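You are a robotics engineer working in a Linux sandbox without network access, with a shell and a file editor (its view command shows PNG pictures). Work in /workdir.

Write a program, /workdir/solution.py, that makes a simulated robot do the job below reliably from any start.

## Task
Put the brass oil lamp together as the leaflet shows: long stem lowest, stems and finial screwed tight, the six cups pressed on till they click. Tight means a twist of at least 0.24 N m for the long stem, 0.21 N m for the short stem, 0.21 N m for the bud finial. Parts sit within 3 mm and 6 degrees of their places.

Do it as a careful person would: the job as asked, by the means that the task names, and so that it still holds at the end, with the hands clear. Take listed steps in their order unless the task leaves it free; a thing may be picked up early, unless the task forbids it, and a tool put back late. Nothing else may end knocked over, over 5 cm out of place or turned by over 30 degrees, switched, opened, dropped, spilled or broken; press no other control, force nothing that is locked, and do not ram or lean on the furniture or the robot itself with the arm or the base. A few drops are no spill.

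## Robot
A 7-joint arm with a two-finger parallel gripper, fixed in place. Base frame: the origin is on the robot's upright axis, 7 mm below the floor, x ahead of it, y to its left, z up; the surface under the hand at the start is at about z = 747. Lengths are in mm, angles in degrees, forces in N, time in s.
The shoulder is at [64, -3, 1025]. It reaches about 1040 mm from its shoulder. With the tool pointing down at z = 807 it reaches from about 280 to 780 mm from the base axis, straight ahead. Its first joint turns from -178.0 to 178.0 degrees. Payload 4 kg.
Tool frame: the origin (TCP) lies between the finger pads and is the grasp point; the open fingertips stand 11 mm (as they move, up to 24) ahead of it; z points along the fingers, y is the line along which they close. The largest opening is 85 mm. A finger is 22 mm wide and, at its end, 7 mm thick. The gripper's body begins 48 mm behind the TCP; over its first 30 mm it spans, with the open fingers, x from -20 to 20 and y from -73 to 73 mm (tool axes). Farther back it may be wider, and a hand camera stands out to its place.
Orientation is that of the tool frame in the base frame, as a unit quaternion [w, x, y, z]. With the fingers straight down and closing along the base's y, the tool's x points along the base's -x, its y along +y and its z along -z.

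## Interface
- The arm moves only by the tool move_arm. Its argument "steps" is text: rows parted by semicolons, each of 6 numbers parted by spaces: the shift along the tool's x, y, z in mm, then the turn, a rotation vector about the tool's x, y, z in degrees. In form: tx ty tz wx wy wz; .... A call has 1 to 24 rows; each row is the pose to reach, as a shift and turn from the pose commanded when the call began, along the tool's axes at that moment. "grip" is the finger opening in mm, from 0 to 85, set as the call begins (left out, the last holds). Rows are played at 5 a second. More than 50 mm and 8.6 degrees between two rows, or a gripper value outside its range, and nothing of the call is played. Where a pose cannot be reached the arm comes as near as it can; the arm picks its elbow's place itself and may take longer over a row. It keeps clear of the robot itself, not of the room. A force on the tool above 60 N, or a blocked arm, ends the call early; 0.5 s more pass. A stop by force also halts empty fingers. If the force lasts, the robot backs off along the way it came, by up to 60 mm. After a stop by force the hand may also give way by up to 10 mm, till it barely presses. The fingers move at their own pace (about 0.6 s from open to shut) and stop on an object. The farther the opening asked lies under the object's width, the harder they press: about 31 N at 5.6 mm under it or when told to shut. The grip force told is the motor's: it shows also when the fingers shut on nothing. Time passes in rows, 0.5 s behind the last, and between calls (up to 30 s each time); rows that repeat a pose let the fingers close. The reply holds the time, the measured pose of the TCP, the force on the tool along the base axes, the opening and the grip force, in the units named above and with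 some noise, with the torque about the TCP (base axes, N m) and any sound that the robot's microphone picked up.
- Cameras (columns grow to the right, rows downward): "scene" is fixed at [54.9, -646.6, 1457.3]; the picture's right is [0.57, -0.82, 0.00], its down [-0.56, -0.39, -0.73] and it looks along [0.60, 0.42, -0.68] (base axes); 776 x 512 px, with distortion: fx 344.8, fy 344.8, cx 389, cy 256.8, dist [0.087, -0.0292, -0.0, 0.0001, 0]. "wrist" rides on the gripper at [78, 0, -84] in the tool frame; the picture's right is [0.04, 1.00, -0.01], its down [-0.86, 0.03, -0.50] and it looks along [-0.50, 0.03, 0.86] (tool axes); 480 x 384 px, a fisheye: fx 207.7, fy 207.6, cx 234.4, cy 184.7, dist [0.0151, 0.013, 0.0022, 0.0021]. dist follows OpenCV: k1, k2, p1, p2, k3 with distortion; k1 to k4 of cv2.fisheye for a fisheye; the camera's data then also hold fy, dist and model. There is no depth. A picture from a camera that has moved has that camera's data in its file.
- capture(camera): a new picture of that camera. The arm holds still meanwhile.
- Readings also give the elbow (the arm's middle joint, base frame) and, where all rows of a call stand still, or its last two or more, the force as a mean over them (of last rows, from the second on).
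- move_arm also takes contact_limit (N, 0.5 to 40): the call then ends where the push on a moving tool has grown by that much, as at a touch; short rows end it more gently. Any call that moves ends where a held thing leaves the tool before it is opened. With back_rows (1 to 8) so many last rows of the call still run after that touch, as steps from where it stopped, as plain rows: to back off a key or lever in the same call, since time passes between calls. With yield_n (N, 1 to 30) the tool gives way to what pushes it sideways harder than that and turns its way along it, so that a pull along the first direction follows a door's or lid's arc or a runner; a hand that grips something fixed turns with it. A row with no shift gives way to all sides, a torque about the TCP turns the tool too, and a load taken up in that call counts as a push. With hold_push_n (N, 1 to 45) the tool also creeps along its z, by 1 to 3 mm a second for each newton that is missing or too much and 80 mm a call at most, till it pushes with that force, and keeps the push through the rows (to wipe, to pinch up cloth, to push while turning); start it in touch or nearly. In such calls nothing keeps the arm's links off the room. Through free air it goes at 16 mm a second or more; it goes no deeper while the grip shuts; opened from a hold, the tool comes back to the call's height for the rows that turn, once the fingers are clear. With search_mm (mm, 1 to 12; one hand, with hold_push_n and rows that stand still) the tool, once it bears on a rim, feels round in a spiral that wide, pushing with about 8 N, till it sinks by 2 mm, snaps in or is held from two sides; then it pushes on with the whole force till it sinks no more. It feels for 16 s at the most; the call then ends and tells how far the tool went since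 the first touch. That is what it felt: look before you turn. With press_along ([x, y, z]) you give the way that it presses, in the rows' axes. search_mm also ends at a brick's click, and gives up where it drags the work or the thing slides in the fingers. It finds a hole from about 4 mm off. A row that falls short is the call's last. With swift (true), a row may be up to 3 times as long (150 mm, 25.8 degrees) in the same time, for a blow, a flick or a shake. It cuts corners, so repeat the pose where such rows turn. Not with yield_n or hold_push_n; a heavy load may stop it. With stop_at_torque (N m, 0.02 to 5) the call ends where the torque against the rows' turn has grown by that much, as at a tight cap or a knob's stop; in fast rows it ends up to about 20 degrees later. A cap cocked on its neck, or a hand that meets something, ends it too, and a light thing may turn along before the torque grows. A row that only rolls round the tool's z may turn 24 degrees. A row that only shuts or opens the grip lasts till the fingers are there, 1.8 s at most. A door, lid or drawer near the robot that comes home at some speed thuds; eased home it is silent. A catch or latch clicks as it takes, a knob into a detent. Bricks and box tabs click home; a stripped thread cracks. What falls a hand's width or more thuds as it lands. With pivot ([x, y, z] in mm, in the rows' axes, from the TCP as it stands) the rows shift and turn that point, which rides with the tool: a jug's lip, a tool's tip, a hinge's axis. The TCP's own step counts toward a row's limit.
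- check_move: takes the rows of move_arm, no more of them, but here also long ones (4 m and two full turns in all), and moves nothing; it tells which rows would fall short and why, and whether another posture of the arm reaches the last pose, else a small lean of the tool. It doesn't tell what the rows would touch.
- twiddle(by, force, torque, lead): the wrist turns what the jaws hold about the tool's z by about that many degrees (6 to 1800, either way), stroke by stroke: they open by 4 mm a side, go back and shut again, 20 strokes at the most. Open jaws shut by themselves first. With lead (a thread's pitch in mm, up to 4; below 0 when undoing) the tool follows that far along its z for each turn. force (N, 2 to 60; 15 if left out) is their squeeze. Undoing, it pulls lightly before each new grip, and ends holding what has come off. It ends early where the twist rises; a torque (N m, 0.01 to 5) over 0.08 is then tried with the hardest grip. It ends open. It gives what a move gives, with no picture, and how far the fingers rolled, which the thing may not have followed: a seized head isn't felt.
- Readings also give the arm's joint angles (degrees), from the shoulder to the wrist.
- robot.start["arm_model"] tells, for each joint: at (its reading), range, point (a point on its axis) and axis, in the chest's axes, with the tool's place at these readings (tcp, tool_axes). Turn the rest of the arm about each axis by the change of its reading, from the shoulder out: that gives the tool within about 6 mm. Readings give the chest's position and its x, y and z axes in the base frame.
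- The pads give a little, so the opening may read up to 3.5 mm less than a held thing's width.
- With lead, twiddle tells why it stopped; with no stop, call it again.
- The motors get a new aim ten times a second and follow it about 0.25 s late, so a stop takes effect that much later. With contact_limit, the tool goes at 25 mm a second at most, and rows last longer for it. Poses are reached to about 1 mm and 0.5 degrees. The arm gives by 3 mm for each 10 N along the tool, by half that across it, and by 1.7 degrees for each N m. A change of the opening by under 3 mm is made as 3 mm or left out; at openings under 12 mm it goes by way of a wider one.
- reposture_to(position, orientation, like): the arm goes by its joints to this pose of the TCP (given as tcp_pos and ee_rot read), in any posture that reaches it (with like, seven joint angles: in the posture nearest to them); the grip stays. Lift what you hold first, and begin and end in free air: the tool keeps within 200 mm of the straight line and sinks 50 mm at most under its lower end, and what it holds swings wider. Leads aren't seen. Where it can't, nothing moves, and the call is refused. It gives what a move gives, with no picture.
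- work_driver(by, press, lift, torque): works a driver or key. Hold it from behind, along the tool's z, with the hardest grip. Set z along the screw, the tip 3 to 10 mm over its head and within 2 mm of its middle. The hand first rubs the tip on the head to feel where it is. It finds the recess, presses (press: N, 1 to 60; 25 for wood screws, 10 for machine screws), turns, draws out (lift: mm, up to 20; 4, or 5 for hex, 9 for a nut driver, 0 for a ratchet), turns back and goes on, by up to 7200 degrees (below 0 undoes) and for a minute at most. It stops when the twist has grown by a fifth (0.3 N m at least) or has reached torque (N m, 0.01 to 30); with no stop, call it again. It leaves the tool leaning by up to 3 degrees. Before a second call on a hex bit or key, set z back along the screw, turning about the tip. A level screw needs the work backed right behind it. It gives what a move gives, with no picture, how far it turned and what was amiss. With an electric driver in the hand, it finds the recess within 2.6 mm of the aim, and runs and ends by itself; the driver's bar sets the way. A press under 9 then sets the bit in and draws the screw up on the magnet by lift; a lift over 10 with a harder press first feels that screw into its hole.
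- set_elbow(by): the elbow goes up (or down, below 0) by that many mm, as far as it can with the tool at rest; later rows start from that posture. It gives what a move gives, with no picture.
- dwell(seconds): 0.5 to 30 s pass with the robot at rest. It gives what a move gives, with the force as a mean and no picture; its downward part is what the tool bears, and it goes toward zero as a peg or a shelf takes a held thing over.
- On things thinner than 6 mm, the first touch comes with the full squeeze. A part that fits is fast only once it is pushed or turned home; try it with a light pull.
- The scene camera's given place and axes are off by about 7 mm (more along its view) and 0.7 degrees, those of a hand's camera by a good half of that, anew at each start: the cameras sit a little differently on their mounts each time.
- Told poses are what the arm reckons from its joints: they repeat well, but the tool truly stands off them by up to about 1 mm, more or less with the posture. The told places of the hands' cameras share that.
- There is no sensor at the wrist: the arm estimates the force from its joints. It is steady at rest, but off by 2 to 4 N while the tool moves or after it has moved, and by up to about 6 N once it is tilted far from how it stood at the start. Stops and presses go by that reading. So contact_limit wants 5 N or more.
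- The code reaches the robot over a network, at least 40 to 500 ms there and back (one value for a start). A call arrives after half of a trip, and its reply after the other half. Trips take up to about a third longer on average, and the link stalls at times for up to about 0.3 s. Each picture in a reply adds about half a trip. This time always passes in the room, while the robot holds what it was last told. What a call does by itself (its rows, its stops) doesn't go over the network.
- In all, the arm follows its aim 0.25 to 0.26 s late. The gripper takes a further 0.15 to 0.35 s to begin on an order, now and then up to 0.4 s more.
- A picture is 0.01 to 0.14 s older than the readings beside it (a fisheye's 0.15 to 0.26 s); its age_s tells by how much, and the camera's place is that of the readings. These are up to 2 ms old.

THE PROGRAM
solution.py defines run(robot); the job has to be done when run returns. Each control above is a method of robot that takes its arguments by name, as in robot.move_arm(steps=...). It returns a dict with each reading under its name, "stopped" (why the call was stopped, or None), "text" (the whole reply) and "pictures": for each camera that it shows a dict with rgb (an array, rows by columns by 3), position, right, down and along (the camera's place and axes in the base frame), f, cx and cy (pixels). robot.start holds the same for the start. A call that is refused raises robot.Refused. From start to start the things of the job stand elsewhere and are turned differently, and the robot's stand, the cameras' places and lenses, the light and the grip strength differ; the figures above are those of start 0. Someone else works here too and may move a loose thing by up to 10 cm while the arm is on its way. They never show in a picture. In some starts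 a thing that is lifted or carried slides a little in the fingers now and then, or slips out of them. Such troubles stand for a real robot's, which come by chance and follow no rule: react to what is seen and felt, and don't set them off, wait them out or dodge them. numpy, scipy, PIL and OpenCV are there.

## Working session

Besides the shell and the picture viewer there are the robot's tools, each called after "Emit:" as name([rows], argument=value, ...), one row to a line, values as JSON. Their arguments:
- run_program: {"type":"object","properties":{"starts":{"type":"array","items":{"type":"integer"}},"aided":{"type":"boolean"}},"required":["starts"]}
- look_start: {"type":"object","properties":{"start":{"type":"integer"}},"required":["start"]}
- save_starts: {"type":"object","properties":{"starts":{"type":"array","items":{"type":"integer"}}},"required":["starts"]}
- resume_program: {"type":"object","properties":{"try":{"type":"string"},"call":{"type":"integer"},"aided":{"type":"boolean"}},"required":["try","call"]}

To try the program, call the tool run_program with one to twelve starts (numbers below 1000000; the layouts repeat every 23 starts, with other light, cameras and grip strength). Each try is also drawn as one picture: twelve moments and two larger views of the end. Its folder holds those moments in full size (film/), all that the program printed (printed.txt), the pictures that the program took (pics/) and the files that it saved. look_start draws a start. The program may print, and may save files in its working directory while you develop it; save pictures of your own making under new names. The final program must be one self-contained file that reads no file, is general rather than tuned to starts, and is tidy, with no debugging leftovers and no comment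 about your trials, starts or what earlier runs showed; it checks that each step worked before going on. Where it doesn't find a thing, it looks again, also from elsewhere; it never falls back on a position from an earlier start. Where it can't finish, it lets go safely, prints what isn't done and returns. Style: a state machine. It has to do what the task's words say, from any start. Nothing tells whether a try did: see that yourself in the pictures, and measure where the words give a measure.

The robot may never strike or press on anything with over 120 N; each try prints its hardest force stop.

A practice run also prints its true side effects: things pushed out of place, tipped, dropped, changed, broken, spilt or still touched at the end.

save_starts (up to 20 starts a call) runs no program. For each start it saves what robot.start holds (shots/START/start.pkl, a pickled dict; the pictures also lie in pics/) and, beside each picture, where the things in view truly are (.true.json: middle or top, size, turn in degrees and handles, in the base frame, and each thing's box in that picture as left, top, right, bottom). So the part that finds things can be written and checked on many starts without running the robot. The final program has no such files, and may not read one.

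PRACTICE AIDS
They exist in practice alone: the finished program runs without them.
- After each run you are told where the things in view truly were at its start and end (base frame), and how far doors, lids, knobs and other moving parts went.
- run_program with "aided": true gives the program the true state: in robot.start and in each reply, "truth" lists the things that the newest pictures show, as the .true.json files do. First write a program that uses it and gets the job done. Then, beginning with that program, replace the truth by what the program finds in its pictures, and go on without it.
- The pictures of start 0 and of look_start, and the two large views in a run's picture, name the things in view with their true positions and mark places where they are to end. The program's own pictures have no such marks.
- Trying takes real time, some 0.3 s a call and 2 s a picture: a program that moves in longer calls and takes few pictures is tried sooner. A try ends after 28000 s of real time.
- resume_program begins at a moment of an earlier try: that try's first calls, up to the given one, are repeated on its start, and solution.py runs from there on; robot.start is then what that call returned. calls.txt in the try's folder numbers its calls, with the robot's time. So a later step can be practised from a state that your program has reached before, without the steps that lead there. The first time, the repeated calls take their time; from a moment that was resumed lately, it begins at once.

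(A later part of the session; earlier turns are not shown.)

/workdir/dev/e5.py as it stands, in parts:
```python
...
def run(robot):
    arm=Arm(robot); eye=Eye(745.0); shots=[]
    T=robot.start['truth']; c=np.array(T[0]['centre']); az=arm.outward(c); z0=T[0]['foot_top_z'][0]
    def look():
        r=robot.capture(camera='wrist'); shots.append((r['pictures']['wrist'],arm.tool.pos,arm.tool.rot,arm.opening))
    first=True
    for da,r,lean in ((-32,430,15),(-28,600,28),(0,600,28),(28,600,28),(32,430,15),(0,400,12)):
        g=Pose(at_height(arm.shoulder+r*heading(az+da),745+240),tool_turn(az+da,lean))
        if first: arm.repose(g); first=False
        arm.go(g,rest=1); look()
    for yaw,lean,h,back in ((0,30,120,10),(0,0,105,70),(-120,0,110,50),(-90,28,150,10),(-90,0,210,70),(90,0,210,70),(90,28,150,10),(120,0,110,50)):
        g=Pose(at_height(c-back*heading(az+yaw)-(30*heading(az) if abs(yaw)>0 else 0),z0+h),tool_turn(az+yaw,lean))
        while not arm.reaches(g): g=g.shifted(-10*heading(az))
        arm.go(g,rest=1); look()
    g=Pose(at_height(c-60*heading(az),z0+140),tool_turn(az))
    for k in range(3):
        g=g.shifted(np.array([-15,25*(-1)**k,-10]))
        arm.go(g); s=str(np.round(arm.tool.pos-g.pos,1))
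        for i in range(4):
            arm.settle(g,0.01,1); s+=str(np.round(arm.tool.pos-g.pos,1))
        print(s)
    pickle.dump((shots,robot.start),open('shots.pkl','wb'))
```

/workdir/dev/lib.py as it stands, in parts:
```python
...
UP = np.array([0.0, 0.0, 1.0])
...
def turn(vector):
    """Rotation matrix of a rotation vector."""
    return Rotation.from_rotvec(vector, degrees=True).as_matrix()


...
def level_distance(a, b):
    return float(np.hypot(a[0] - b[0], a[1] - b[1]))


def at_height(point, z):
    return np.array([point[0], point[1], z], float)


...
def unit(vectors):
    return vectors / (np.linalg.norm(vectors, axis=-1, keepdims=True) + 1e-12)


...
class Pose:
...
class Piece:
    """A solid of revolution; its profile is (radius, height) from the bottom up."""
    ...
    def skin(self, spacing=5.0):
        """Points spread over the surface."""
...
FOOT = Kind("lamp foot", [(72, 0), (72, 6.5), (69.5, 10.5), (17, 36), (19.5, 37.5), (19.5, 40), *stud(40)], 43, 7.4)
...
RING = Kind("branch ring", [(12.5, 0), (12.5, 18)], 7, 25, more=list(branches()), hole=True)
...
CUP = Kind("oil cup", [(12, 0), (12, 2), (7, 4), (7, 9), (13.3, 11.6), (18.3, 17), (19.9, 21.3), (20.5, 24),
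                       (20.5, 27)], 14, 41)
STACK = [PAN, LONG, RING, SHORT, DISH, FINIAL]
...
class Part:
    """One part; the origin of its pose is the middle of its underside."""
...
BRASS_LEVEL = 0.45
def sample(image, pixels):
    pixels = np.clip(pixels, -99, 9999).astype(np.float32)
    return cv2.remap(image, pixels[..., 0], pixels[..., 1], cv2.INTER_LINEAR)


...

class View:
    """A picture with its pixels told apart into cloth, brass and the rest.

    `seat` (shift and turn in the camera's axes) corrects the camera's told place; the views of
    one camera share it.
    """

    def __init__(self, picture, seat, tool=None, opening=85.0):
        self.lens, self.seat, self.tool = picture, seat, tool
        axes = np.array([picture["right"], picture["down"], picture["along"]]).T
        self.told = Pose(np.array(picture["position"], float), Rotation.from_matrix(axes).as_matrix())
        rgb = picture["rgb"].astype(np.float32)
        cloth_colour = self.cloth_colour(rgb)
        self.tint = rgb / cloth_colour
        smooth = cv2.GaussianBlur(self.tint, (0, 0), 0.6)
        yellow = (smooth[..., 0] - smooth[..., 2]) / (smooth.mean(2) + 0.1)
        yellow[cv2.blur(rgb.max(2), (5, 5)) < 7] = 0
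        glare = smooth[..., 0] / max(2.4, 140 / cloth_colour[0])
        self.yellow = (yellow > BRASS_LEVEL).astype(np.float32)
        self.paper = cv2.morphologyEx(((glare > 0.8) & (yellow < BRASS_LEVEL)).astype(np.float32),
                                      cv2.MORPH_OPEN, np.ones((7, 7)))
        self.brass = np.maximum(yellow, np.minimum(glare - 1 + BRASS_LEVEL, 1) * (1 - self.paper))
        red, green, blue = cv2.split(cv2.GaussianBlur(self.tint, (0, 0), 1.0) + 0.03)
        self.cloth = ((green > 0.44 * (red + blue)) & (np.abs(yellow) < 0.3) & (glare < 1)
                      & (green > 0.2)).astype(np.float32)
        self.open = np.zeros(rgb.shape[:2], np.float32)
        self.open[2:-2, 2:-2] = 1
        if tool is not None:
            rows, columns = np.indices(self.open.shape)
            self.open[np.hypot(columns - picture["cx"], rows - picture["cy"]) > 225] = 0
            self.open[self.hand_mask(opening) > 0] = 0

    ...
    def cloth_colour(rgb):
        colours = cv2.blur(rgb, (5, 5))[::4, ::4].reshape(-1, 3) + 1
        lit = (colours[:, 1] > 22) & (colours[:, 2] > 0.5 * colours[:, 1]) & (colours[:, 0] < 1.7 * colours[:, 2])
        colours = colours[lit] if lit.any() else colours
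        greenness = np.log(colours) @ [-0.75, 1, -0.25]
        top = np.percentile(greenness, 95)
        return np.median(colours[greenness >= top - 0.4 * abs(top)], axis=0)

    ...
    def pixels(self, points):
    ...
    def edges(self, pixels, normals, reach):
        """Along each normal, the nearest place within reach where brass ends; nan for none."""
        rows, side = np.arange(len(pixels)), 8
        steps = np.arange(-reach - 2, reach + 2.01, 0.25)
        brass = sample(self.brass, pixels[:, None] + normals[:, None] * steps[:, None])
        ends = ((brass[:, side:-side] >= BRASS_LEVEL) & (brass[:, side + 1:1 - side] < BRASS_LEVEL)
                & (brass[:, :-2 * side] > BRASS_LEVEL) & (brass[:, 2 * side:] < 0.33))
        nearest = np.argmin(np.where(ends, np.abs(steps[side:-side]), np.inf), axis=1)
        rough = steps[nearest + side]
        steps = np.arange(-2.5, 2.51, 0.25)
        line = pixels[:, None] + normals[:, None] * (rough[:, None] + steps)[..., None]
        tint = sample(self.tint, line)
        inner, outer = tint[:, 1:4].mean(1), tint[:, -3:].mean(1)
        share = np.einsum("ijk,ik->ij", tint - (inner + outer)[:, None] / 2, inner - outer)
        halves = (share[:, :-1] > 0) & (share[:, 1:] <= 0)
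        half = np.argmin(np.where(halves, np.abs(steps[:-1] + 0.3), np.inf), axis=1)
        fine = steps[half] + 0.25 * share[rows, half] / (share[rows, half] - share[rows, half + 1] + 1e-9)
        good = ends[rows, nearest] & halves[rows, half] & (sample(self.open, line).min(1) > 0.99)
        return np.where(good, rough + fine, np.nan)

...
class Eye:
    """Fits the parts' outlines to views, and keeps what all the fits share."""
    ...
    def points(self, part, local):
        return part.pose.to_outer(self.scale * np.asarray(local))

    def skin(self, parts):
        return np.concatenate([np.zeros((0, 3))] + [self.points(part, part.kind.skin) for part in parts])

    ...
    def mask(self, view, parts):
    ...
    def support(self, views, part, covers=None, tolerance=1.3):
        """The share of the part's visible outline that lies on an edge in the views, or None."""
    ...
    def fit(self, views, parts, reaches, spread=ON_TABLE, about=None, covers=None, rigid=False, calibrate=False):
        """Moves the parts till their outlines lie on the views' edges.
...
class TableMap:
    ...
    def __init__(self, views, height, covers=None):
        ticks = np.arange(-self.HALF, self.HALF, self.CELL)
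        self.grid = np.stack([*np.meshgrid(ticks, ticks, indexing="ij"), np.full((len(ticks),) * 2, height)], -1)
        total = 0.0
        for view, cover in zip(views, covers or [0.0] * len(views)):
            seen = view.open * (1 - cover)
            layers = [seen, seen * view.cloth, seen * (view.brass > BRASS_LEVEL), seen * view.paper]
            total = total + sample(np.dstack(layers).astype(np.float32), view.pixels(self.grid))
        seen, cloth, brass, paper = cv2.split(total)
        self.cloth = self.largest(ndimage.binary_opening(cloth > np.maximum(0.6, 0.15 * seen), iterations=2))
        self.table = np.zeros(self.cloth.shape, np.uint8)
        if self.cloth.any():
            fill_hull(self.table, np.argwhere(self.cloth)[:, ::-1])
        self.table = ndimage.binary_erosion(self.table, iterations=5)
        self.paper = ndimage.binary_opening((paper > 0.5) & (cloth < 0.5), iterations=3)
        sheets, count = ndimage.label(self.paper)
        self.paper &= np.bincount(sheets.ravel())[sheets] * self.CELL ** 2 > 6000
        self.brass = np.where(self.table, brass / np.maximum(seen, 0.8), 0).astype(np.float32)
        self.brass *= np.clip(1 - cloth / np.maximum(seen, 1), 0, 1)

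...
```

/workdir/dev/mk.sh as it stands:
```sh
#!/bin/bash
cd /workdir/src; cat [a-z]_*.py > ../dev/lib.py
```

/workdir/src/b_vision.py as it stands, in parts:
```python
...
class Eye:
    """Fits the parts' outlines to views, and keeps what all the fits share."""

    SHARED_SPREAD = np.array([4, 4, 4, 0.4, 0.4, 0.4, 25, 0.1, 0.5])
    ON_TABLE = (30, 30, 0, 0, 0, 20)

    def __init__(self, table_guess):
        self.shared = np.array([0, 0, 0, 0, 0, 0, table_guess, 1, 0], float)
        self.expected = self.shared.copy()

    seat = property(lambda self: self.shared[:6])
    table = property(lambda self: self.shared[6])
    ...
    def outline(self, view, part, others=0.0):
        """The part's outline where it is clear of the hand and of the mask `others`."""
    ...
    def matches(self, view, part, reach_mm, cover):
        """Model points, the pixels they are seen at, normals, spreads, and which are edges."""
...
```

Emit:
run_program(starts=[6,10,11,17,20,8], aided=true)

```text
start 6: the program ran to its end; ended at 66 s after 44 calls; force stops 0; side effects: none; picture: runs/008_start6/film.png
truly, at the start (base frame, mm): lamp foot middle [620.0, 376.0, 783.0], turned -84.0 degrees; drip pan middle [745.0, 591.0, 758.0], turned -82.0 degrees; branch ring middle [531.0, 528.0, 758.0], turned -38.0 degrees; crown dish middle [696.0, 234.0, 758.0], turned -104.0 degrees; long stem middle [431.0, 604.0, 794.0], turned -65.0 degrees; short stem middle [480.0, 615.0, 786.0], turned -37.0 degrees; bud finial middle [696.0, 84.0, 777.0], turned -115.0 degrees; oil cup middle [484.0, 301.0, 763.0], turned -116.0 degrees; oil cup middle [463.0, 123.0, 763.0], turned -101.0 degrees; oil cup middle [539.0, -13.0, 763.0], turned -76.0 degrees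; oil cup middle [624.0, 218.0, 763.0], turned -104.0 degrees; oil cup middle [625.0, 84.0, 763.0], turned -79.0 degrees; oil cup middle [555.0, 161.0, 763.0], turned -82.0 degrees
truly, at the end (base frame, mm): lamp foot middle [620.0, 376.0, 783.0], turned -84.0 degrees; drip pan middle [745.0, 591.0, 758.0], turned -82.0 degrees; branch ring middle [531.0, 528.0, 758.0], turned -38.0 degrees; crown dish middle [696.0, 234.0, 758.0], turned -104.0 degrees; long stem middle [431.0, 604.0, 794.0], turned -65.0 degrees; short stem middle [480.0, 615.0, 786.0], turned -37.0 degrees; bud finial middle [696.0, 84.0, 777.0], turned -115.0 degrees; oil cup middle [484.0, 301.0, 763.0], turned -116.0 degrees; oil cup middle [463.0, 123.0, 763.0], turned -101.0 degrees; oil cup middle [539.0, -13.0, 763.0], turned -76.0 degrees; oil cup middle [624.0, 218.0, 763.0], turned -104.0 degrees; oil cup middle [625.0, 84.0, 763.0], turned -79.0 degrees; oil cup middle [555.0, 161.0, 763.0], turned -82.0 degrees; leaflet middle [886.0, 262.0, 875.0], turned -89.0 degrees
[0.6 0.2 1. ][-0.1 -0.  -1.1][-0.2  0.6  1.1][ 0.8 -0.3 -0.6][ 0.  -0.4  0.6]
[-0.3 -0.3  0.3][0.4 0.6 0.4][ 0.2 -0.3 -0.3][-0.3  0.3  0. ][ 0.3 -0.3 -0.1]
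[ 0.5 -0.6  0.8][ 0.1  1.3 -0.3][-0.2  0.1 -0.1][ 0.  -0.1 -0.1][ 0.  -0.1  0. ]

start 10: the program ran to its end; ended at 65 s after 44 calls; force stops 0; side effects: none; picture: runs/008_start10/film.png
truly, at the start (base frame, mm): lamp foot middle [510.0, 370.0, 778.0], turned -74.0 degrees; drip pan middle [610.0, 629.0, 752.0], turned -79.0 degrees; branch ring middle [470.0, 568.0, 752.0], turned -81.0 degrees; crown dish middle [404.0, 88.0, 752.0], turned -85.0 degrees; long stem middle [401.0, 683.0, 789.0], turned -96.0 degrees; short stem middle [593.0, 775.0, 781.0], turned -87.0 degrees; bud finial middle [743.0, 167.0, 772.0], turned -71.0 degrees; oil cup middle [398.0, 249.0, 757.0], turned -78.0 degrees; oil cup middle [511.0, 178.0, 757.0], turned -73.0 degrees; oil cup middle [561.0, 256.0, 757.0], turned -106.0 degrees; oil cup middle [655.0, 238.0, 757.0], turned -58.0 degrees; oil cup middle [545.0, 118.0, 757.0], turned -93.0 degrees; oil cup middle [533.0, 34.0, 757.0], turned -100.0 degrees
truly, at the end (base frame, mm): lamp foot middle [510.0, 370.0, 778.0], turned -74.0 degrees; drip pan middle [610.0, 629.0, 752.0], turned -79.0 degrees; branch ring middle [470.0, 568.0, 752.0], turned -81.0 degrees; crown dish middle [404.0, 88.0, 752.0], turned -85.0 degrees; long stem middle [401.0, 683.0, 789.0], turned -96.0 degrees; short stem middle [593.0, 775.0, 781.0], turned -87.0 degrees; bud finial middle [743.0, 167.0, 772.0], turned -71.0 degrees; oil cup middle [398.0, 249.0, 757.0], turned -78.0 degrees; oil cup middle [511.0, 178.0, 757.0], turned -73.0 degrees; oil cup middle [561.0, 256.0, 757.0], turned -106.0 degrees; oil cup middle [655.0, 238.0, 757.0], turned -58.0 degrees; oil cup middle [545.0, 118.0, 757.0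], turned -93.0 degrees; oil cup middle [533.0, 34.0, 757.0], turned -100.0 degrees; leaflet middle [863.0, 468.0, 879.0], turned -77.0 degrees
[ 0.7  0.6 -0.3][ 0.1 -0.2 -0.1][ 0.1 -0.1 -0.1][-0.6  0.7 -0.1][0.3 0.1 0. ]
[0.1 0.3 0.3][0.2 0.6 0.1][-0.7 -0.2 -1.4][ 1.2 -0.3  0.4][-0.9 -0.1 -0.1]
[ 0.8  0.5 -0.2][-0.5  0.  -0.4][-0.3  0.2  0.7][ 0.5 -0.4 -0.5][-0.1  0.2 -0.5]

start 11: the program ran to its end; ended at 61 s after 44 calls; force stops 0; side effects: none; picture: runs/008_start11/film.png
truly, at the start (base frame, mm): lamp foot middle [336.0, -542.0, 766.0], turned -135.0 degrees; drip pan middle [603.0, -466.0, 742.0], turned -131.0 degrees; branch ring middle [371.0, -283.0, 742.0], turned 178.0 degrees; crown dish middle [234.0, -680.0, 742.0], turned -121.0 degrees; long stem middle [287.0, -800.0, 777.0], turned -122.0 degrees; short stem middle [467.0, -224.0, 769.0], turned -110.0 degrees; bud finial middle [712.0, -315.0, 761.0], turned -175.0 degrees; oil cup middle [276.0, -730.0, 746.0], turned -113.0 degrees; oil cup middle [107.0, -517.0, 746.0], turned -137.0 degrees; oil cup middle [109.0, -650.0, 746.0], turned -123.0 degrees; oil cup middle [167.0, -580.0, 746.0], turned -153.0 degrees; oil cup middle [264.0, -401.0, 746.0], turned -173.0 degrees; oil cup middle [29.0, -689.0, 746.0], turned -114.0 degrees
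truly, at the end (base frame, mm): lamp foot middle [336.0, -542.0, 766.0], turned -135.0 degrees; drip pan middle [603.0, -466.0, 742.0], turned -131.0 degrees; branch ring middle [371.0, -283.0, 742.0], turned 178.0 degrees; crown dish middle [234.0, -680.0, 742.0], turned -121.0 degrees; long stem middle [287.0, -800.0, 777.0], turned -122.0 degrees; short stem middle [467.0, -224.0, 769.0], turned -110.0 degrees; bud finial middle [712.0, -315.0, 761.0], turned -175.0 degrees; oil cup middle [276.0, -730.0, 746.0], turned -113.0 degrees; oil cup middle [107.0, -517.0, 746.0], turned -137.0 degrees; oil cup middle [109.0, -650.0, 746.0], turned -123.0 degrees; oil cup middle [167.0, -580.0, 746.0], turned -153.0 degrees; oil cup middle [264.0, -401.0, 746.0], turned -173.0 degrees; oil cup middle [29.0, -689.0, 746.0], turned -114.0 degrees; leaflet middle [590.0, -735.0, 862.0], turned -137.0 degrees
[-0.8  1.1 -1.4][ 0.3 -0.5  0.4][-0.3 -0.3 -0.4][0.2 0.3 0.3][0.3 0.1 0.3]
[-0.8  0.7 -2. ][ 0.1 -0.3  1.1][ 0.   0.3 -0.2][0.1 0.1 0. ][0.1 0.1 0.2]
[-0.5  0.3 -0.1][-0.1  0.3 -1.3][ 0.3 -0.1  0.5][-0.1 -0.5 -0.9][0.1 0.  1.2]

start 17: the program ran to its end; ended at 65 s after 44 calls; force stops 0; side effects: none; picture: runs/008_start17/film.png
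truly, at the start (base frame, mm): lamp foot middle [676.0, 136.0, 782.0], turned -98.0 degrees; drip pan middle [502.0, 263.0, 758.0], turned -132.0 degrees; branch ring middle [825.0, 339.0, 758.0], turned -82.0 degrees; crown dish middle [689.0, 27.0, 758.0], turned -150.0 degrees; long stem middle [748.0, -118.0, 792.0], turned -62.0 degrees; short stem middle [676.0, 550.0, 784.0], turned -74.0 degrees; bud finial middle [573.0, 488.0, 776.0], turned -133.0 degrees; oil cup middle [518.0, 141.0, 762.0], turned -108.0 degrees; oil cup middle [592.0, -13.0, 762.0], turned -77.0 degrees; oil cup middle [462.0, 5.0, 762.0], turned -113.0 degrees; oil cup middle [773.0, 64.0, 762.0], turned -112.0 degrees; oil cup middle [754.0, -13.0, 762.0], turned -103.0 degrees; oil cup middle [653.0, -122.0, 762.0], turned -102.0 degrees
truly, at the end (base frame, mm): lamp foot middle [676.0, 136.0, 782.0], turned -98.0 degrees; drip pan middle [502.0, 263.0, 758.0], turned -132.0 degrees; branch ring middle [825.0, 339.0, 758.0], turned -82.0 degrees; crown dish middle [689.0, 27.0, 758.0], turned -150.0 degrees; long stem middle [748.0, -118.0, 792.0], turned -62.0 degrees; short stem middle [676.0, 550.0, 784.0], turned -74.0 degrees; bud finial middle [573.0, 488.0, 776.0], turned -133.0 degrees; oil cup middle [518.0, 141.0, 762.0], turned -108.0 degrees; oil cup middle [592.0, -13.0, 762.0], turned -77.0 degrees; oil cup middle [462.0, 5.0, 762.0], turned -113.0 degrees; oil cup middle [773.0, 64.0, 762.0], turned -112.0 degrees; oil cup middle [754.0, -13.0, 762.0], turned -103.0 degrees; oil cup middle [653.0, -122.0, 762.0], turned -102.0 degrees; leaflet middle [996.0, 132.0, 874.0], turned -101.0 degrees
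[-0.2 -0.4  0. ][-0.6 -0.4 -1.2][0.4 0.4 0.5][-0.4 -0.3  0.3][ 0.4 -0.3  0. ]
[-0.4 -0.6 -0.3][-0.   0.2 -0.7][ 0.1 -0.4  0.8][-0.2 -0.2 -0.8][0.7 0.1 0.1]
[-0.8 -0.4 -0.2][ 0.5  0.  -0.2][ 0.1  0.5 -0.3][ 0.1 -0.5  0.3][-0.1 -0.7 -0.2]

start 20: the program ran to its end; ended at 59 s after 44 calls; force stops 0; side effects: none; picture: runs/008_start20/film.png
truly, at the start (base frame, mm): lamp foot middle [654.0, -311.0, 771.0], turned -152.0 degrees; drip pan middle [724.0, -154.0, 744.0], turned -128.0 degrees; branch ring middle [883.0, -222.0, 744.0], turned -122.0 degrees; crown dish middle [286.0, -291.0, 744.0], turned -129.0 degrees; long stem middle [504.0, -542.0, 782.0], turned -179.0 degrees; short stem middle [710.0, 28.0, 774.0], turned -117.0 degrees; bud finial middle [933.0, -71.0, 765.0], turned -116.0 degrees; oil cup middle [482.0, -150.0, 749.0], turned -142.0 degrees; oil cup middle [431.0, -341.0, 749.0], turned -126.0 degrees; oil cup middle [563.0, -480.0, 749.0], turned -156.0 degrees; oil cup middle [454.0, -241.0, 749.0], turned -105.0 degrees; oil cup middle [473.0, -397.0, 749.0], turned -169.0 degrees; oil cup middle [371.0, -363.0, 749.0], turned -127.0 degrees
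truly, at the end (base frame, mm): lamp foot middle [654.0, -311.0, 771.0], turned -152.0 degrees; drip pan middle [724.0, -154.0, 744.0], turned -128.0 degrees; branch ring middle [883.0, -222.0, 744.0], turned -122.0 degrees; crown dish middle [286.0, -291.0, 744.0], turned -129.0 degrees; long stem middle [504.0, -542.0, 782.0], turned -179.0 degrees; short stem middle [710.0, 28.0, 774.0], turned -117.0 degrees; oil cup middle [482.0, -150.0, 749.0], turned -142.0 degrees; oil cup middle [431.0, -341.0, 749.0], turned -126.0 degrees; oil cup middle [563.0, -480.0, 749.0], turned -156.0 degrees; oil cup middle [454.0, -241.0, 749.0], turned -105.0 degrees; oil cup middle [473.0, -397.0, 749.0], turned -169.0 degrees; oil cup middle [371.0, -363.0, 749.0], turned -127.0 degrees; leaflet middle [829.0, -530.0, 866.0], turned -139.0 degrees
[-0.   0.4  0.8][ 0.1  1.1 -0.4][ 0.2 -0.9  0.2][ 0.1 -0.  -0.6][-0.1  0.2  0.9]
[-0.5  0.8  0.4][ 0.7 -0.1  0.7][ 0.5 -0.3 -0.8][-0.6  0.3  0.3][ 0.3  0.5 -0.4]
[-0.6  0.9  0.4][ 0.7 -0.4  0.4][-0.2  0.2 -0.7][-0.1 -0.   0.5][0.6 1.1 0. ]

start 8: the program ran to its end; ended at 57 s after 44 calls; force stops 0; side effects: none; picture: runs/008_start8/film.png
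truly, at the start (base frame, mm): lamp foot middle [648.0, 384.0, 780.0], turned -93.0 degrees; drip pan middle [448.0, 619.0, 753.0], turned -66.0 degrees; branch ring middle [629.0, 628.0, 753.0], turned -76.0 degrees; crown dish middle [699.0, 226.0, 753.0], turned -94.0 degrees; long stem middle [326.0, 562.0, 792.0], turned -56.0 degrees; short stem middle [728.0, 127.0, 783.0], turned -116.0 degrees; bud finial middle [413.0, 778.0, 774.0], turned -57.0 degrees; oil cup middle [433.0, 314.0, 758.0], turned -60.0 degrees; oil cup middle [485.0, 262.0, 758.0], turned -59.0 degrees; oil cup middle [430.0, 174.0, 758.0], turned -96.0 degrees; oil cup middle [596.0, 243.0, 758.0], turned -72.0 degrees; oil cup middle [525.0, 121.0, 758.0], turned -111.0 degrees; oil cup middle [704.0, 71.0, 758.0], turned -39.0 degrees
truly, at the end (base frame, mm): lamp foot middle [648.0, 384.0, 780.0], turned -93.0 degrees; drip pan middle [448.0, 619.0, 753.0], turned -66.0 degrees; branch ring middle [629.0, 628.0, 753.0], turned -76.0 degrees; crown dish middle [699.0, 226.0, 753.0], turned -94.0 degrees; long stem middle [326.0, 562.0, 792.0], turned -56.0 degrees; short stem middle [728.0, 127.0, 783.0], turned -116.0 degrees; bud finial middle [413.0, 778.0, 774.0], turned -57.0 degrees; oil cup middle [433.0, 314.0, 758.0], turned -60.0 degrees; oil cup middle [485.0, 262.0, 758.0], turned -59.0 degrees; oil cup middle [430.0, 174.0, 758.0], turned -96.0 degrees; oil cup middle [596.0, 243.0, 758.0], turned -72.0 degrees; oil cup middle [525.0, 121.0, 758.0], turned -111.0 degrees; oil cup middle [704.0, 71.0, 758.0], turned -39.0 degrees; leaflet middle [902.0, 424.0, 867.0], turned -83.0 degrees
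[ 1.4 -0.4  0.5][ 0.3 -0.2 -0.3][-0.5  0.3 -0.2][0.7 0.1 0.1][-0.5 -0.7  0.3]
[ 0.7 -0.3  0.3][ 0.3 -0.5  0.3][ 0.7  0.8 -0.5][-0.9 -0.4  0.6][ 0.4 -0.5 -0.5]
[ 1.6 -0.1  0.4][-1.  -0.4 -0.5][ 0.7 -0.1  0.5][-0.1  0.8 -0.2][-0.1 -0.6 -0.2]
```

```bash
cd /workdir/dev && cat > t_cal.py <<'E'
import sys,pickle,time,glob
import lib
from lib import *
np.set_printoptions(precision=2, suppress=True, linewidth=200)
def mk(mode):
    def edges(self, pixels, normals, reach):
        rows, side = np.arange(len(pixels)), 8
        steps = np.arange(-reach - 2, reach + 2.01, 0.25)
        brass = sample(self.brass, pixels[:, None] + normals[:, None] * steps[:, None])
        ends = ((brass[:, side:-side] >= BRASS_LEVEL) & (brass[:, side + 1:1 - side] < BRASS_LEVEL)
                & (brass[:, :-2 * side] > BRASS_LEVEL) & (brass[:, 2 * side:] < 0.33))
        nearest = np.argmin(np.where(ends, np.abs(steps[side:-side]), np.inf), axis=1)
        rough = steps[nearest + side]
        steps = np.arange(-2.5, 2.51, 0.25)
        line = pixels[:, None] + normals[:, None] * (rough[:, None] + steps)[..., None]
        tint = sample(self.tint, line)
        inner, outer = tint[:, 1:4].mean(1), tint[:, -3:].mean(1)
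        if mode=='proj': share = np.einsum("ijk,ik->ij", tint - (inner + outer)[:, None] / 2, inner - outer)
        if mode=='warm': share = (tint - (inner + outer)[:, None] / 2)@[1,0,-1]
        if mode=='q': share = sample(self.brass,line)-BRASS_LEVEL
        if mode=='matte':
            F=tint[:,4:7].mean(1); C=outer; Fu=unit(F); d=C-Fu*(C*Fu).sum(1)[:,None]
            share=.5-np.einsum('ijk,ik->ij',tint,d)/((C*d).sum(1)[:,None]+1e-9)
        if mode=='lin':
            tint=np.maximum(tint,0)**2.2
            F=tint[:,4:7].mean(1); C=tint[:,-3:].mean(1); Fu=unit(F); d=C-Fu*(C*Fu).sum(1)[:,None]
            share=.5-np.einsum('ijk,ik->ij',tint,d)/((C*d).sum(1)[:,None]+1e-9)
        halves = (share[:, :-1] > 0) & (share[:, 1:] <= 0)
        half = np.argmin(np.where(halves, np.abs(steps[:-1] + 0.3), np.inf), axis=1)
        fine = steps[half] + 0.25 * share[rows, half] / (share[rows, half] - share[rows, half + 1] + 1e-9)
        good = ends[rows, nearest] & halves[rows, half] & (sample(self.open, line).min(1) > 0.99)
        return np.where(good, rough + fine, np.nan)
    return edges
for mode in sys.argv[1:]:
  if mode!='lib': View.edges=mk(mode)
  print(mode)
  for f in sorted(glob.glob('../runs/008_*/shots.pkl')):
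    shots,st=pickle.load(open(f,'rb')); T=st['truth']; t0=time.time()
    z0=T[0]['foot_top_z'][0]; K={k.name:k for k in STACK+[FOOT,CUP]}
    sc=np.mean([t['size'][i]/n for t in T for k,i,n in(('lamp foot',0,144),('drip pan',0,112),('branch ring',0,156),('branch ring',1,138.3)) if t['name']==k])
    eye=Eye(z0); eye.shared[7]=sc; V=[View(p,eye.seat,Pose(a,b),c) for p,a,b,c in shots]
    P=[Part(K[t['name']],Pose(at_height(t['centre'],z0),turn(t['yaw']*UP))) for t in T if t['name'] in K]; P0=[p.pos for p in P]
    eye.fit(V,P,(7,3,1.5,1.5),calibrate=True)
    err=np.array([p.pos-q for p,q in zip(P,P0)])[:,:2]
    D={}
    for v in V[6:]:
        for p in P:
            d=p.pos-v.told.pos
            if np.linalg.norm(d)<300 and eye.support([v],p) and sample(v.open,v.pixels(eye.skin([p]))[None]).min()>.9:
                q=copy.copy(p); eye.fit([v],[q],(2,1.5)); D.setdefault(p.kind.name if p.kind in(FOOT,CUP) else 'hole' if p.kind.hole else 'stem',[]).append(level_distance(p.pos,q.pos))
    print(f[12:19],'dz %.1f'%(eye.table-z0),'ds %.1f'%((eye.scale-sc)*144),'err',err.mean(0),err.std(0),eye.shared[[0,1,2,3,4,5,8]],{k:float(np.round(np.sqrt(np.mean(np.square(v))),2)) for k,v in D.items()})
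E
python3 t_cal.py proj warm q matte lin 2>&1 | tail -40
```

```text
proj
start10 dz 0.2 ds 0.8 err [0.49 0.43] [0.42 0.67] [-4.94  2.01  4.62 -0.51  0.1  -0.09 -0.23] {'hole': 0.5, 'oil cup': 0.32, 'lamp foot': 0.21}
start11 dz 1.4 ds 0.7 err [-0.1   0.56] [0.58 0.56] [  2.14  -0.44 -13.07   0.35   0.13   0.07  -0.29] {'hole': 0.88, 'oil cup': 0.79, 'lamp foot': 0.26}
start17 dz 1.0 ds 0.7 err [-0.94 -0.2 ] [0.4  0.47] [ 0.26 -2.3  -7.06  0.3   0.07  0.11 -0.14] {'oil cup': 0.55, 'lamp foot': 0.35, 'hole': 0.56}
start20 dz 1.0 ds 0.5 err [-0.08  0.39] [0.94 0.71] [ 0.6   2.36 -1.49  0.01 -0.    0.18 -0.25] {'oil cup': 0.77, 'lamp foot': 0.37, 'hole': 0.47}
start6/ dz 1.0 ds 0.7 err [0.02 0.27] [0.29 0.69] [ 3.4   1.38  2.67  0.01  0.25 -0.03 -0.14] {'lamp foot': 0.33, 'hole': 0.95, 'oil cup': 0.4}
start8/ dz 0.7 ds 1.0 err [-0.81 -0.08] [0.46 0.67] [ 2.62 -0.1  -1.61  0.03 -0.09  0.04 -0.3 ] {'lamp foot': 0.58, 'hole': 0.5, 'oil cup': 0.56}
warm
start10 dz 0.5 ds 0.5 err [0.53 0.77] [0.43 1.22] [-4.75  2.13  4.53 -0.49  0.06 -0.12  0.01] {'hole': 0.32, 'oil cup': 0.3, 'lamp foot': 0.23}
start11 dz 1.6 ds 0.1 err [-0.3   0.55] [0.66 0.65] [  2.12  -0.09 -12.82   0.42   0.13   0.09   0.01] {'hole': 0.71, 'oil cup': 0.33, 'lamp foot': 0.32}
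start17 dz 1.1 ds 0.3 err [-0.8  -0.04] [0.63 0.64] [ 0.38 -2.36 -7.08  0.29  0.04  0.13  0.06] {'oil cup': 1.92, 'lamp foot': 0.41, 'hole': 0.8}
start20 dz 0.9 ds 0.2 err [0.14 0.33] [0.74 0.78] [ 0.78  2.05 -1.36 -0.04 -0.05  0.19 -0.06] {'oil cup': 0.61, 'lamp foot': 0.31, 'hole': 0.53}
start6/ dz 1.2 ds 0.5 err [0.03 0.34] [0.33 1.1 ] [ 3.46  1.55  2.68  0.05  0.24 -0.03 -0.01] {'lamp foot': 0.33, 'hole': 0.57, 'oil cup': 0.3}
start8/ dz 0.7 ds 0.7 err [-0.74  0.06] [0.45 0.79] [ 2.77 -0.28 -1.44  0.01 -0.12  0.04 -0.07] {'lamp foot': 0.48, 'hole': 0.53, 'oil cup': 0.41}
q
start10 dz 0.1 ds 0.7 err [0.8  0.66] [0.6  1.32] [-4.76  2.    4.52 -0.51  0.06 -0.11  0.38] {'hole': 0.33, 'oil cup': 0.34, 'lamp foot': 0.24}
start11 dz 1.3 ds 0.5 err [0.27 0.63] [0.58 1.11] [  2.31   0.   -12.74   0.45   0.08   0.11   0.23] {'hole': 1.36, 'oil cup': 0.72, 'lamp foot': 0.35}
start17 dz 0.6 ds 0.7 err [-0.52  0.03] [0.72 0.42] [ 0.54 -2.44 -7.21  0.28  0.03  0.11  0.3 ] {'oil cup': 0.68, 'lamp foot': 0.49, 'hole': 0.38}
start20 dz 0.3 ds 0.5 err [0.44 0.11] [0.92 0.9 ] [ 0.65  1.88 -1.3  -0.06 -0.02  0.19  0.33] {'oil cup': 0.71, 'lamp foot': 0.3, 'hole': 0.42}
start6/ dz 0.8 ds 0.6 err [0.24 0.45] [0.24 1.44] [ 3.49  1.45  2.67  0.03  0.24 -0.02  0.34] {'lamp foot': 0.39, 'hole': 0.35, 'oil cup': 0.48}
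start8/ dz 0.2 ds 1.1 err [-0.4   0.22] [0.47 1.25] [ 2.83 -0.45 -1.49 -0.03 -0.11  0.05  0.29] {'lamp foot': 0.49, 'hole': 0.3, 'oil cup': 0.42}
matte
start10 dz 0.1 ds 0.7 err [0.64 0.82] [0.57 1.55] [-4.82  1.95  4.44 -0.53  0.08 -0.14  0.62] {'hole': 0.34, 'oil cup': 0.65, 'lamp foot': 0.4}
start11 dz 1.1 ds 0.6 err [0.53 0.85] [0.7  1.19] [  1.95   0.22 -12.67   0.46   0.15   0.1    0.33] {'hole': 1.64, 'oil cup': 0.87, 'lamp foot': 0.49}
start17 dz 0.3 ds 0.7 err [-0.49  0.02] [0.84 0.39] [ 0.56 -2.49 -7.3   0.27  0.02  0.12  0.45] {'oil cup': 0.6, 'lamp foot': 0.52, 'hole': 0.5}
start20 dz 0.1 ds 0.6 err [0.58 0.08] [1.22 0.95] [ 0.55  1.74 -1.25 -0.1  -0.02  0.2   0.46] {'oil cup': 0.68, 'lamp foot': 0.27, 'hole': 0.7}
start6/ dz 0.4 ds 0.9 err [0.26 0.48] [0.33 1.47] [ 3.44  1.28  2.59 -0.01  0.25 -0.01  0.47] {'lamp foot': 0.45, 'hole': 0.49, 'oil cup': 0.57}
start8/ dz -0.2 ds 1.5 err [-0.33  0.33] [0.53 1.34] [ 2.7  -0.6  -1.36 -0.06 -0.11  0.05  0.41] {'lamp foot': 0.43, 'hole': 0.57, 'oil cup': 0.54}
lin
start10 dz -0.7 ds 1.0 err [0.72 0.91] [0.45 1.66] [-4.87  1.8   4.61 -0.56  0.09 -0.14  0.58] {'oil cup': 0.76, 'lamp foot': 0.4}
start11 dz 0.2 ds 0.7 err [0.83 0.81] [0.93 1.25] [  2.02  -0.08 -12.42   0.42   0.14   0.1    0.41] {'hole': 1.84, 'oil cup': 0.96, 'lamp foot': 0.49}
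start17 dz -0.2 ds 0.9 err [-0.48  0.01] [0.94 0.29] [ 0.62 -2.5  -7.4   0.26  0.02  0.11  0.4 ] {'oil cup': 0.71, 'lamp foot': 0.49, 'hole': 0.59}
start20 dz -0.5 ds 0.9 err [0.68 0.08] [1.27 1.03] [ 0.62  1.75 -1.29 -0.11 -0.02  0.18  0.52] {'oil cup': 0.75, 'lamp foot': 0.29, 'hole': 0.57}
start6/ dz -0.5 ds 1.0 err [0.37 0.58] [0.34 1.53] [ 3.54  1.2   2.64 -0.01  0.24 -0.02  0.44] {'lamp foot': 0.53, 'hole': 0.73, 'oil cup': 0.58}
start8/ dz -1.3 ds 1.7 err [-0.1   0.54] [0.77 1.4 ] [ 2.76 -0.75 -1.1  -0.08 -0.12  0.07  0.38] {'lamp foot': 0.43, 'hole': 0.68, 'oil cup': 0.58}
```

```bash
cd /workdir/dev && sed -i 's/np.array(\[4, 4, 4, 0.4/np.array([4, 4, 8, 0.4/' ../src/b_vision.py && ./mk.sh && cat > dbg.py <<'E'
def overlay(eye,v,parts,size=300,cover=0.0,label=''):
    U=np.concatenate([v.pixels(eye.skin([p])) for p in parts]); U=np.clip(U,0,[480,384])
    c=(U.max(0)+U.min(0))/2; h=(U.max(0)-U.min(0)).max()/2+8; z=size/2/h
    rgb=(v.lens['rgb'][:,:,::-1]/255.)**.8*255
    rgb[...,2]+=40*(1-v.open)
    im=cv2.warpAffine(np.clip(rgb,0,255).astype(np.uint8),np.array([[z,0,size/2-c[0]*z],[0,z,size/2-c[1]*z]]),(size,size),flags=cv2.INTER_CUBIC)
    P=lambda u:tuple(np.round((u-c)*z+size/2).astype(int))
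    for p in parts:
        for u in eye.outline(v,p,cover)[1]: cv2.circle(im,P(u),1,(255,0,255),-1)
        for u in eye.matches(v,p,1.5,cover)[1]: cv2.circle(im,P(u),1,(255,255,0),-1)
    cv2.putText(im,label,(3,14),0,.45,(255,255,255))
    return im
def sheet(o,n=6,name='/tmp/m.png'):
    o=list(o); o+=[o[0]*0]*(-len(o)%n); cv2.imwrite(name,np.vstack([np.hstack(o[i:i+n]) for i in range(0,len(o),n)]))
E
python3 - <<'E'
s=open('t_cal.py').read()
s=s.replace("for mode in sys.argv","exec(open('dbg.py').read());W=[]\nfor mode in sys.argv")
s=s.replace("q=copy.copy(p); eye.fit([v],[q],(2,1.5));","q=copy.copy(p); eye.fit([v],[q],(2,1.5)); W.append((level_distance(p.pos,q.pos),overlay(eye,v,[p],label=f[12:19]+' %.1f'%level_distance(p.pos,q.pos))));")
s+="    print('     ',' '.join(p.kind.name.split()[0]+str(np.round(e-np.median(err,0),1)) for p,e in zip(P,err) if np.linalg.norm(e-np.median(err,0))>1))\nW.sort(key=lambda w:-w[0]); sheet([w[1] for w in W[:18]])\n"
open('t_cal2.py','w').write(s)
E
python3 t_cal2.py warm 2>&1 | tail -20
```

```text
warm
start10 dz 0.5 ds 0.5 err [0.53 0.77] [0.43 1.23] [-4.75  2.13  4.54 -0.49  0.06 -0.12  0.01] {'hole': 0.32, 'oil cup': 0.3, 'lamp foot': 0.23}
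      drip[-1.2 -2.8] crown[0.4 2.9] short[-0.2  1. ]
start11 dz 1.6 ds 0.1 err [-0.3   0.55] [0.66 0.65] [  2.12  -0.08 -12.83   0.42   0.13   0.09   0.01] {'hole': 0.71, 'oil cup': 0.33, 'lamp foot': 0.33}
      drip[-1.5  1.7] crown[-0.5  1.4] bud[ 1.4 -0.5]
start17 dz 1.1 ds 0.3 err [-0.8  -0.05] [0.63 0.63] [ 0.38 -2.36 -7.08  0.29  0.04  0.13  0.06] {'oil cup': 1.81, 'lamp foot': 0.41, 'hole': 0.79}
      drip[ 1.8 -1.1] short[1.1 1.7]
start20 dz 0.9 ds 0.2 err [0.14 0.33] [0.74 0.78] [ 0.78  2.05 -1.36 -0.04 -0.05  0.19 -0.06] {'oil cup': 0.61, 'lamp foot': 0.3, 'hole': 0.53}
      drip[-0.2 -1.9] crown[2.5 2. ]
start6/ dz 1.2 ds 0.5 err [0.03 0.34] [0.33 1.1 ] [ 3.46  1.55  2.68  0.05  0.24 -0.03 -0.01] {'lamp foot': 0.33, 'hole': 0.57, 'oil cup': 0.3}
      drip[ 0.1 -2.9] crown[-0.1  2.4]
start8/ dz 0.7 ds 0.7 err [-0.74  0.06] [0.45 0.79] [ 2.77 -0.27 -1.45  0.01 -0.12  0.04 -0.07] {'lamp foot': 0.48, 'hole': 0.52, 'oil cup': 0.41}
      lamp[ 1.  -0.2] drip[-0.  -2.3] bud[ 0.8 -0.7]
```

View /tmp/m.png

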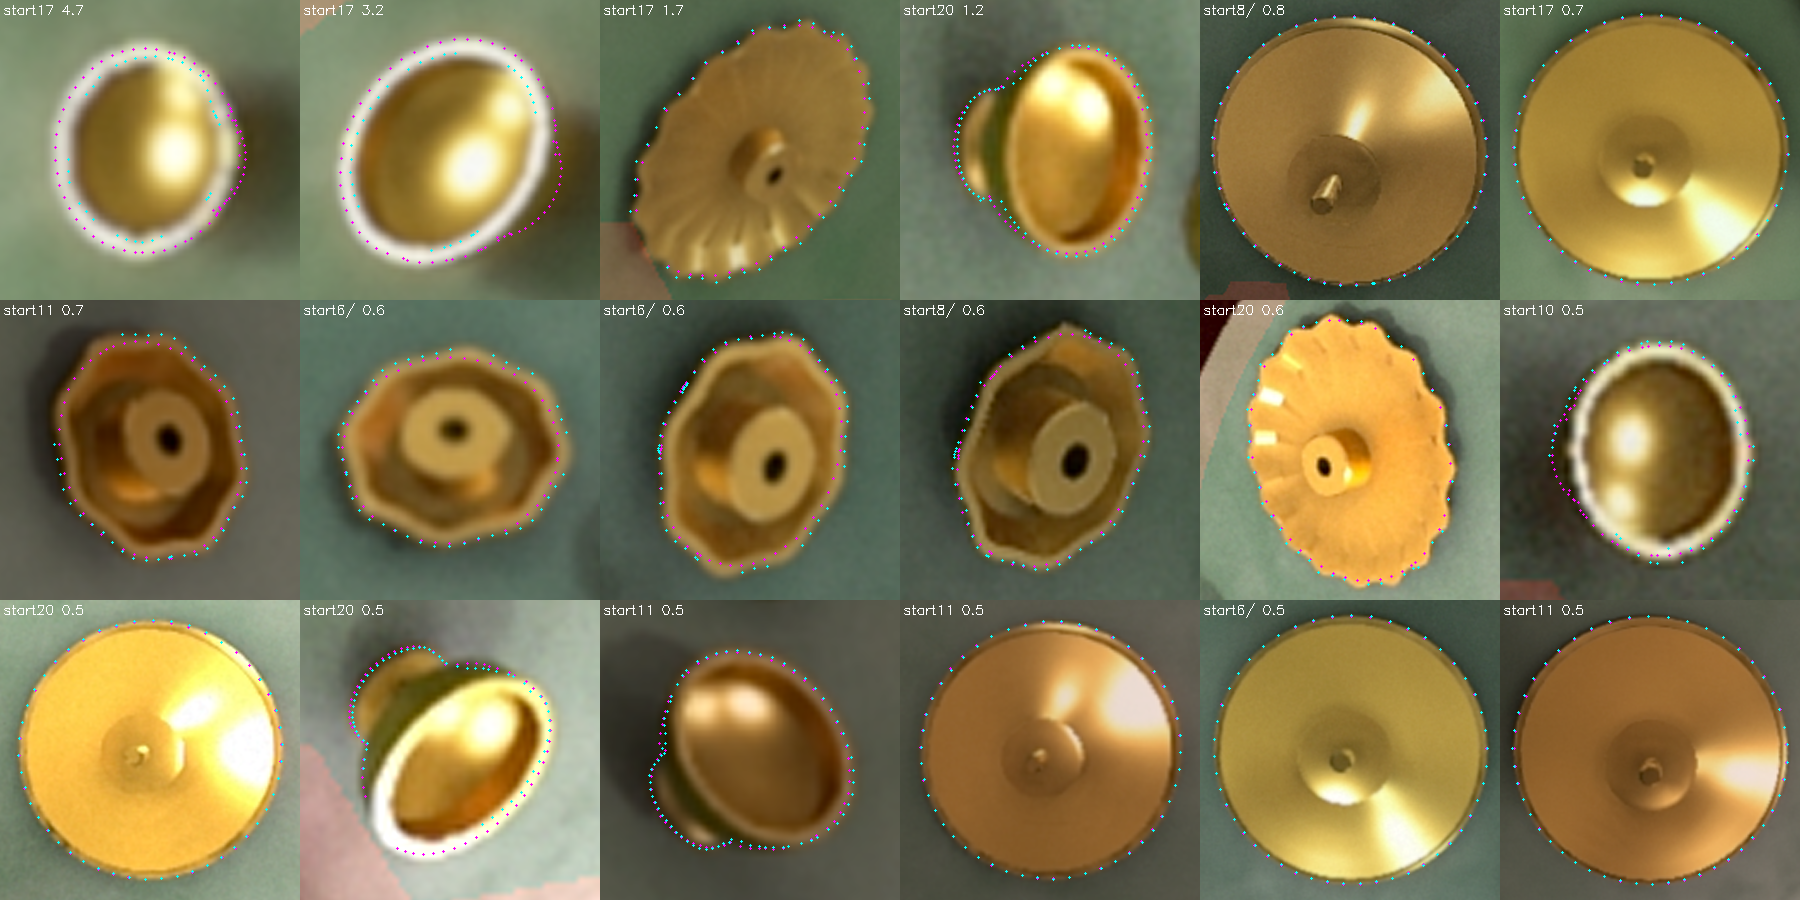

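```bash
cd /workdir/dev && python3 - <<'E'
f='../src/b_vision.py'; s=open(f).read()
a=s.index("        glare = smooth[..., 0] / max"); b=s.index("        red, green, blue = cv2.split(cv2.Gauss")
s=s[:a]+'''        light = smooth[..., 0] * cloth_colour[0]
        pale = light / max(1.9 * cloth_colour[0], 110)
        self.paper = large_patches((pale > 1) & (yellow < BRASS_LEVEL), 7, 2500).astype(np.float32)
        flat_glare = np.clip(light / max(2.6 * cloth_colour[0], 170) - 1 + BRASS_LEVEL, 0, 1)
        rim_glare = np.minimum((light - 130) / 100, cv2.morphologyEx(light, cv2.MORPH_TOPHAT, np.ones((11, 11))) / 90)
        self.brass = np.maximum(yellow, rim_glare)
        self.brass = np.maximum(self.brass, flat_glare * (1 - cv2.dilate(self.paper, np.ones((5, 5)))))
'''+s[b:]
s=s.replace("& (np.abs(yellow) < 0.3) & (glare < 1)\n                      & (green > 0.2))","& (np.abs(yellow) < 0.3) & (light < 170)\n                      & (green > 0.2))")
s=s.replace('''class View:
''','''def large_patches(mask, width, area):
    """The patches of the mask that are at least that wide and that large."""
    opened = cv2.morphologyEx(mask.astype(np.uint8), cv2.MORPH_OPEN, np.ones((width, width)))
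    _, labels, stats, _ = cv2.connectedComponentsWithStats(opened)
    return (labels > 0) & (stats[labels, cv2.CC_STAT_AREA] >= area)


class View:
''')
s=s.replace('''        share = np.einsum("ijk,ik->ij", tint - (inner + outer)[:, None] / 2, inner - outer)
''','''        glaring = tint[:, :8, 2].max(1) > 1.3 * outer[:, 2] + 0.2
        contrast = np.where(glaring[:, None], [1, 1, 0], [1, 0, -1])
        share = np.einsum("ijk,ik->ij", tint - (inner + outer)[:, None] / 2, contrast)
''')
s=s.replace('''        self.paper = ndimage.binary_opening((paper > 0.5) & (cloth < 0.5), iterations=3)
        sheets, count = ndimage.label(self.paper)
        self.paper &= np.bincount(sheets.ravel())[sheets] * self.CELL ** 2 > 6000
        self.brass = np.where(self.table,''','''        self.paper = ndimage.binary_fill_holes(large_patches((paper > 0.5) & (cloth < 0.5) & self.table, 7, 1500))
        self.brass = np.where(self.table & ~self.paper,''')
open(f,'w').write(s)
E
./mk.sh; cat > t_prof.py <<'E'
import sys,pickle,time,glob
from lib import *
np.set_printoptions(precision=2, suppress=True, linewidth=200)
K={k.name:k for k in STACK+[FOOT,CUP]}
D=[]
for f in sorted(glob.glob('../runs/008_*/shots.pkl'))+['../runs/006_start21/shots.pkl']:
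    if '006' in f:
        S=pickle.load(open(f,'rb')); st=S[0][1]; shots=[(r['pictures']['wrist'],np.array(r['tcp_pos']),Rotation.from_quat(np.roll(r['ee_rot'],-1)).as_matrix(),85) for n,r in S[1:]]; shots=shots[:32:2]+shots[32:]
    else: shots,st=pickle.load(open(f,'rb'))
    T=st['truth']; z0=T[0]['foot_top_z'][0]
    sc=np.mean([t['size'][i]/n for t in T for k,i,n in(('lamp foot',0,144),('drip pan',0,112),('branch ring',0,156),('branch ring',1,138.3)) if t['name']==k])
    eye=Eye(z0); eye.shared[7]=eye.expected[7]=sc; V=[View(p,eye.seat,Pose(a,b),c) for p,a,b,c in shots]
    P=[Part(K[t['name']],Pose(at_height(t['centre'],z0),turn(t['yaw']*UP))) for t in T if t['name'] in K and not('006' in f and 'fini' in t['name'])]
    D.append((eye,V,P,[p.pos for p in P],z0,sc))
Eye.SHARED_SPREAD[7]=.0003
for it in range(5):
    R={}
    for eye,V,P,P0,z0,sc in D:
        eye.fit(V,P,(7,3,1.5) if it==0 else (1.5,),calibrate=True)
        off=np.median([p.pos-q for p,q in zip(P,P0)],0)
        for p,q in zip(P,P0):
            p.pose=Pose((p.pos+q+off)/2,p.pose.rot)
            for v in V:
                loc,seen,n,sp,ise,_=eye.matches(v,p,2,0.)
                if len(loc)<5 or p.kind is RING: continue
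                px=v.pixels(eye.points(p,loc)); r=((seen-px)*n).sum(1)-eye.bloom
                jr=((v.pixels(eye.points(p,loc+.1*unit(loc*[1,1,0])))-px)*n).sum(1)*10; jz=((v.pixels(eye.points(p,loc+.1*UP))-px)*n).sum(1)*10
                R.setdefault(p.kind.name,[]).append(np.c_[np.hypot(loc[:,0],loc[:,1]),loc[:,2],jr,jz,r,sp][ise>0])
    for name,rows in R.items():
        A=np.concatenate(rows); k=K[name]; pr=k.pieces[0].profile; d=np.diff(pr,axis=0)
        t=np.clip(((A[:,None,:2]-pr[:-1])*d).sum(2)/(d*d).sum(1),0,1); e=np.linalg.norm(A[:,None,:2]-pr[:-1]-t[...,None]*d,axis=2); i=e.argmin(1); rr=np.arange(len(A)); t=t[rr,i]
        J=np.zeros((len(A),len(pr),2)); J[rr,i]=A[:,2:4]*(1-t)[:,None]; J[rr,i+1]+=A[:,2:4]*t[:,None]; J[:,[1,-2],1]=0; J=J.reshape(len(A),-1); x=np.zeros(J.shape[1])
        for _ in range(5):
            w=1/A[:,5]**2/(1+((A[:,4]-J@x)/A[:,5])**2); x=np.linalg.solve(J.T*w@J+np.eye(len(x))*15,J.T@(w*A[:,4]))
        k.pieces[0]=Piece((pr+x.reshape(-1,2))[1:-1].tolist())
        if it==4: print(name,[tuple(map(float,v)) for v in np.round(k.pieces[0].profile[1:-1],1)])
    print([(round(float(e.table-z0),1),round(float(e.scale-sc)*144,1),round(float(e.bloom),2)) for e,_,_,_,z0,sc in D])
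E
python3 t_prof.py 2>&1 | tail -12
```

```text
[(0.6, 0.1, 0.02), (1.8, 0.0, -0.01), (1.3, 0.1, 0.11), (1.1, 0.0, 0.0), (1.4, 0.1, 0.03), (1.1, 0.1, -0.04), (0.5, -0.2, -0.12)]
[(0.4, 0.0, 0.0), (1.6, -0.0, -0.02), (1.2, 0.0, 0.07), (0.9, -0.0, 0.02), (1.2, 0.0, 0.06), (0.8, 0.0, -0.04), (1.2, -0.3, -0.08)]
[(0.3, 0.0, 0.01), (1.6, -0.0, -0.01), (1.0, -0.0, 0.08), (0.9, -0.1, 0.04), (1.1, -0.0, 0.08), (0.7, 0.0, -0.04), (1.3, -0.3, -0.08)]
[(0.2, 0.0, 0.02), (1.5, -0.0, -0.0), (1.0, -0.0, 0.09), (0.8, -0.1, 0.04), (1.1, -0.0, 0.09), (0.6, 0.0, -0.03), (1.3, -0.3, -0.06)]
lamp foot [(69.9, 0.0), (72.7, 5.2), (68.0, 11.2), (16.8, 35.6), (19.6, 37.5), (20.3, 38.4), (5.0, 39.9), (2.5, 68.0)]
drip pan [(39.9, 0.0), (56.7, 6.5), (56.7, 8.4), (12.5, 9.5), (11.7, 18.0)]
crown dish [(15.5, 0.0), (22.2, 2.8), (28.8, 10.5), (28.5, 11.7), (12.5, 13.0), (11.9, 18.0)]
long stem [(13.3, 0.0), (13.8, 6.2), (13.8, 10.5), (12.4, 15.3), (12.1, 19.0), (12.3, 21.5), (13.6, 26.4), (15.2, 32.2), (15.3, 36.0), (14.2, 41.5), (11.7, 46.1), (8.8, 50.1), (12.8, 53.7), (14.3, 60.8), (4.3, 61.3), (2.9, 90.0)]
short stem [(13.4, 0.0), (14.2, 6.2), (13.8, 10.5), (11.2, 15.0), (8.7, 19.8), (10.2, 29.3), (12.5, 30.8), (14.3, 44.6), (5.3, 45.6), (2.6, 74.0)]
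bud finial [(12.7, 0.0), (13.8, 5.8), (13.7, 11.0), (11.6, 15.1), (6.0, 19.0), (9.4, 21.2), (11.4, 26.4), (11.8, 29.6), (10.3, 35.3), (7.5, 40.6), (4.1, 48.1), (-0.6, 56.0)]
oil cup [(12.0, 0.0), (12.5, 1.3), (9.1, 4.8), (8.0, 8.9), (14.6, 12.6), (17.0, 15.3), (19.8, 21.7), (21.1, 26.0), (20.8, 27.0)]
[(0.1, 0.0, 0.02), (1.5, -0.0, 0.0), (0.9, -0.0, 0.1), (0.7, -0.1, 0.05), (1.0, -0.0, 0.09), (0.6, 0.0, -0.03), (1.3, -0.3, -0.05)]
```

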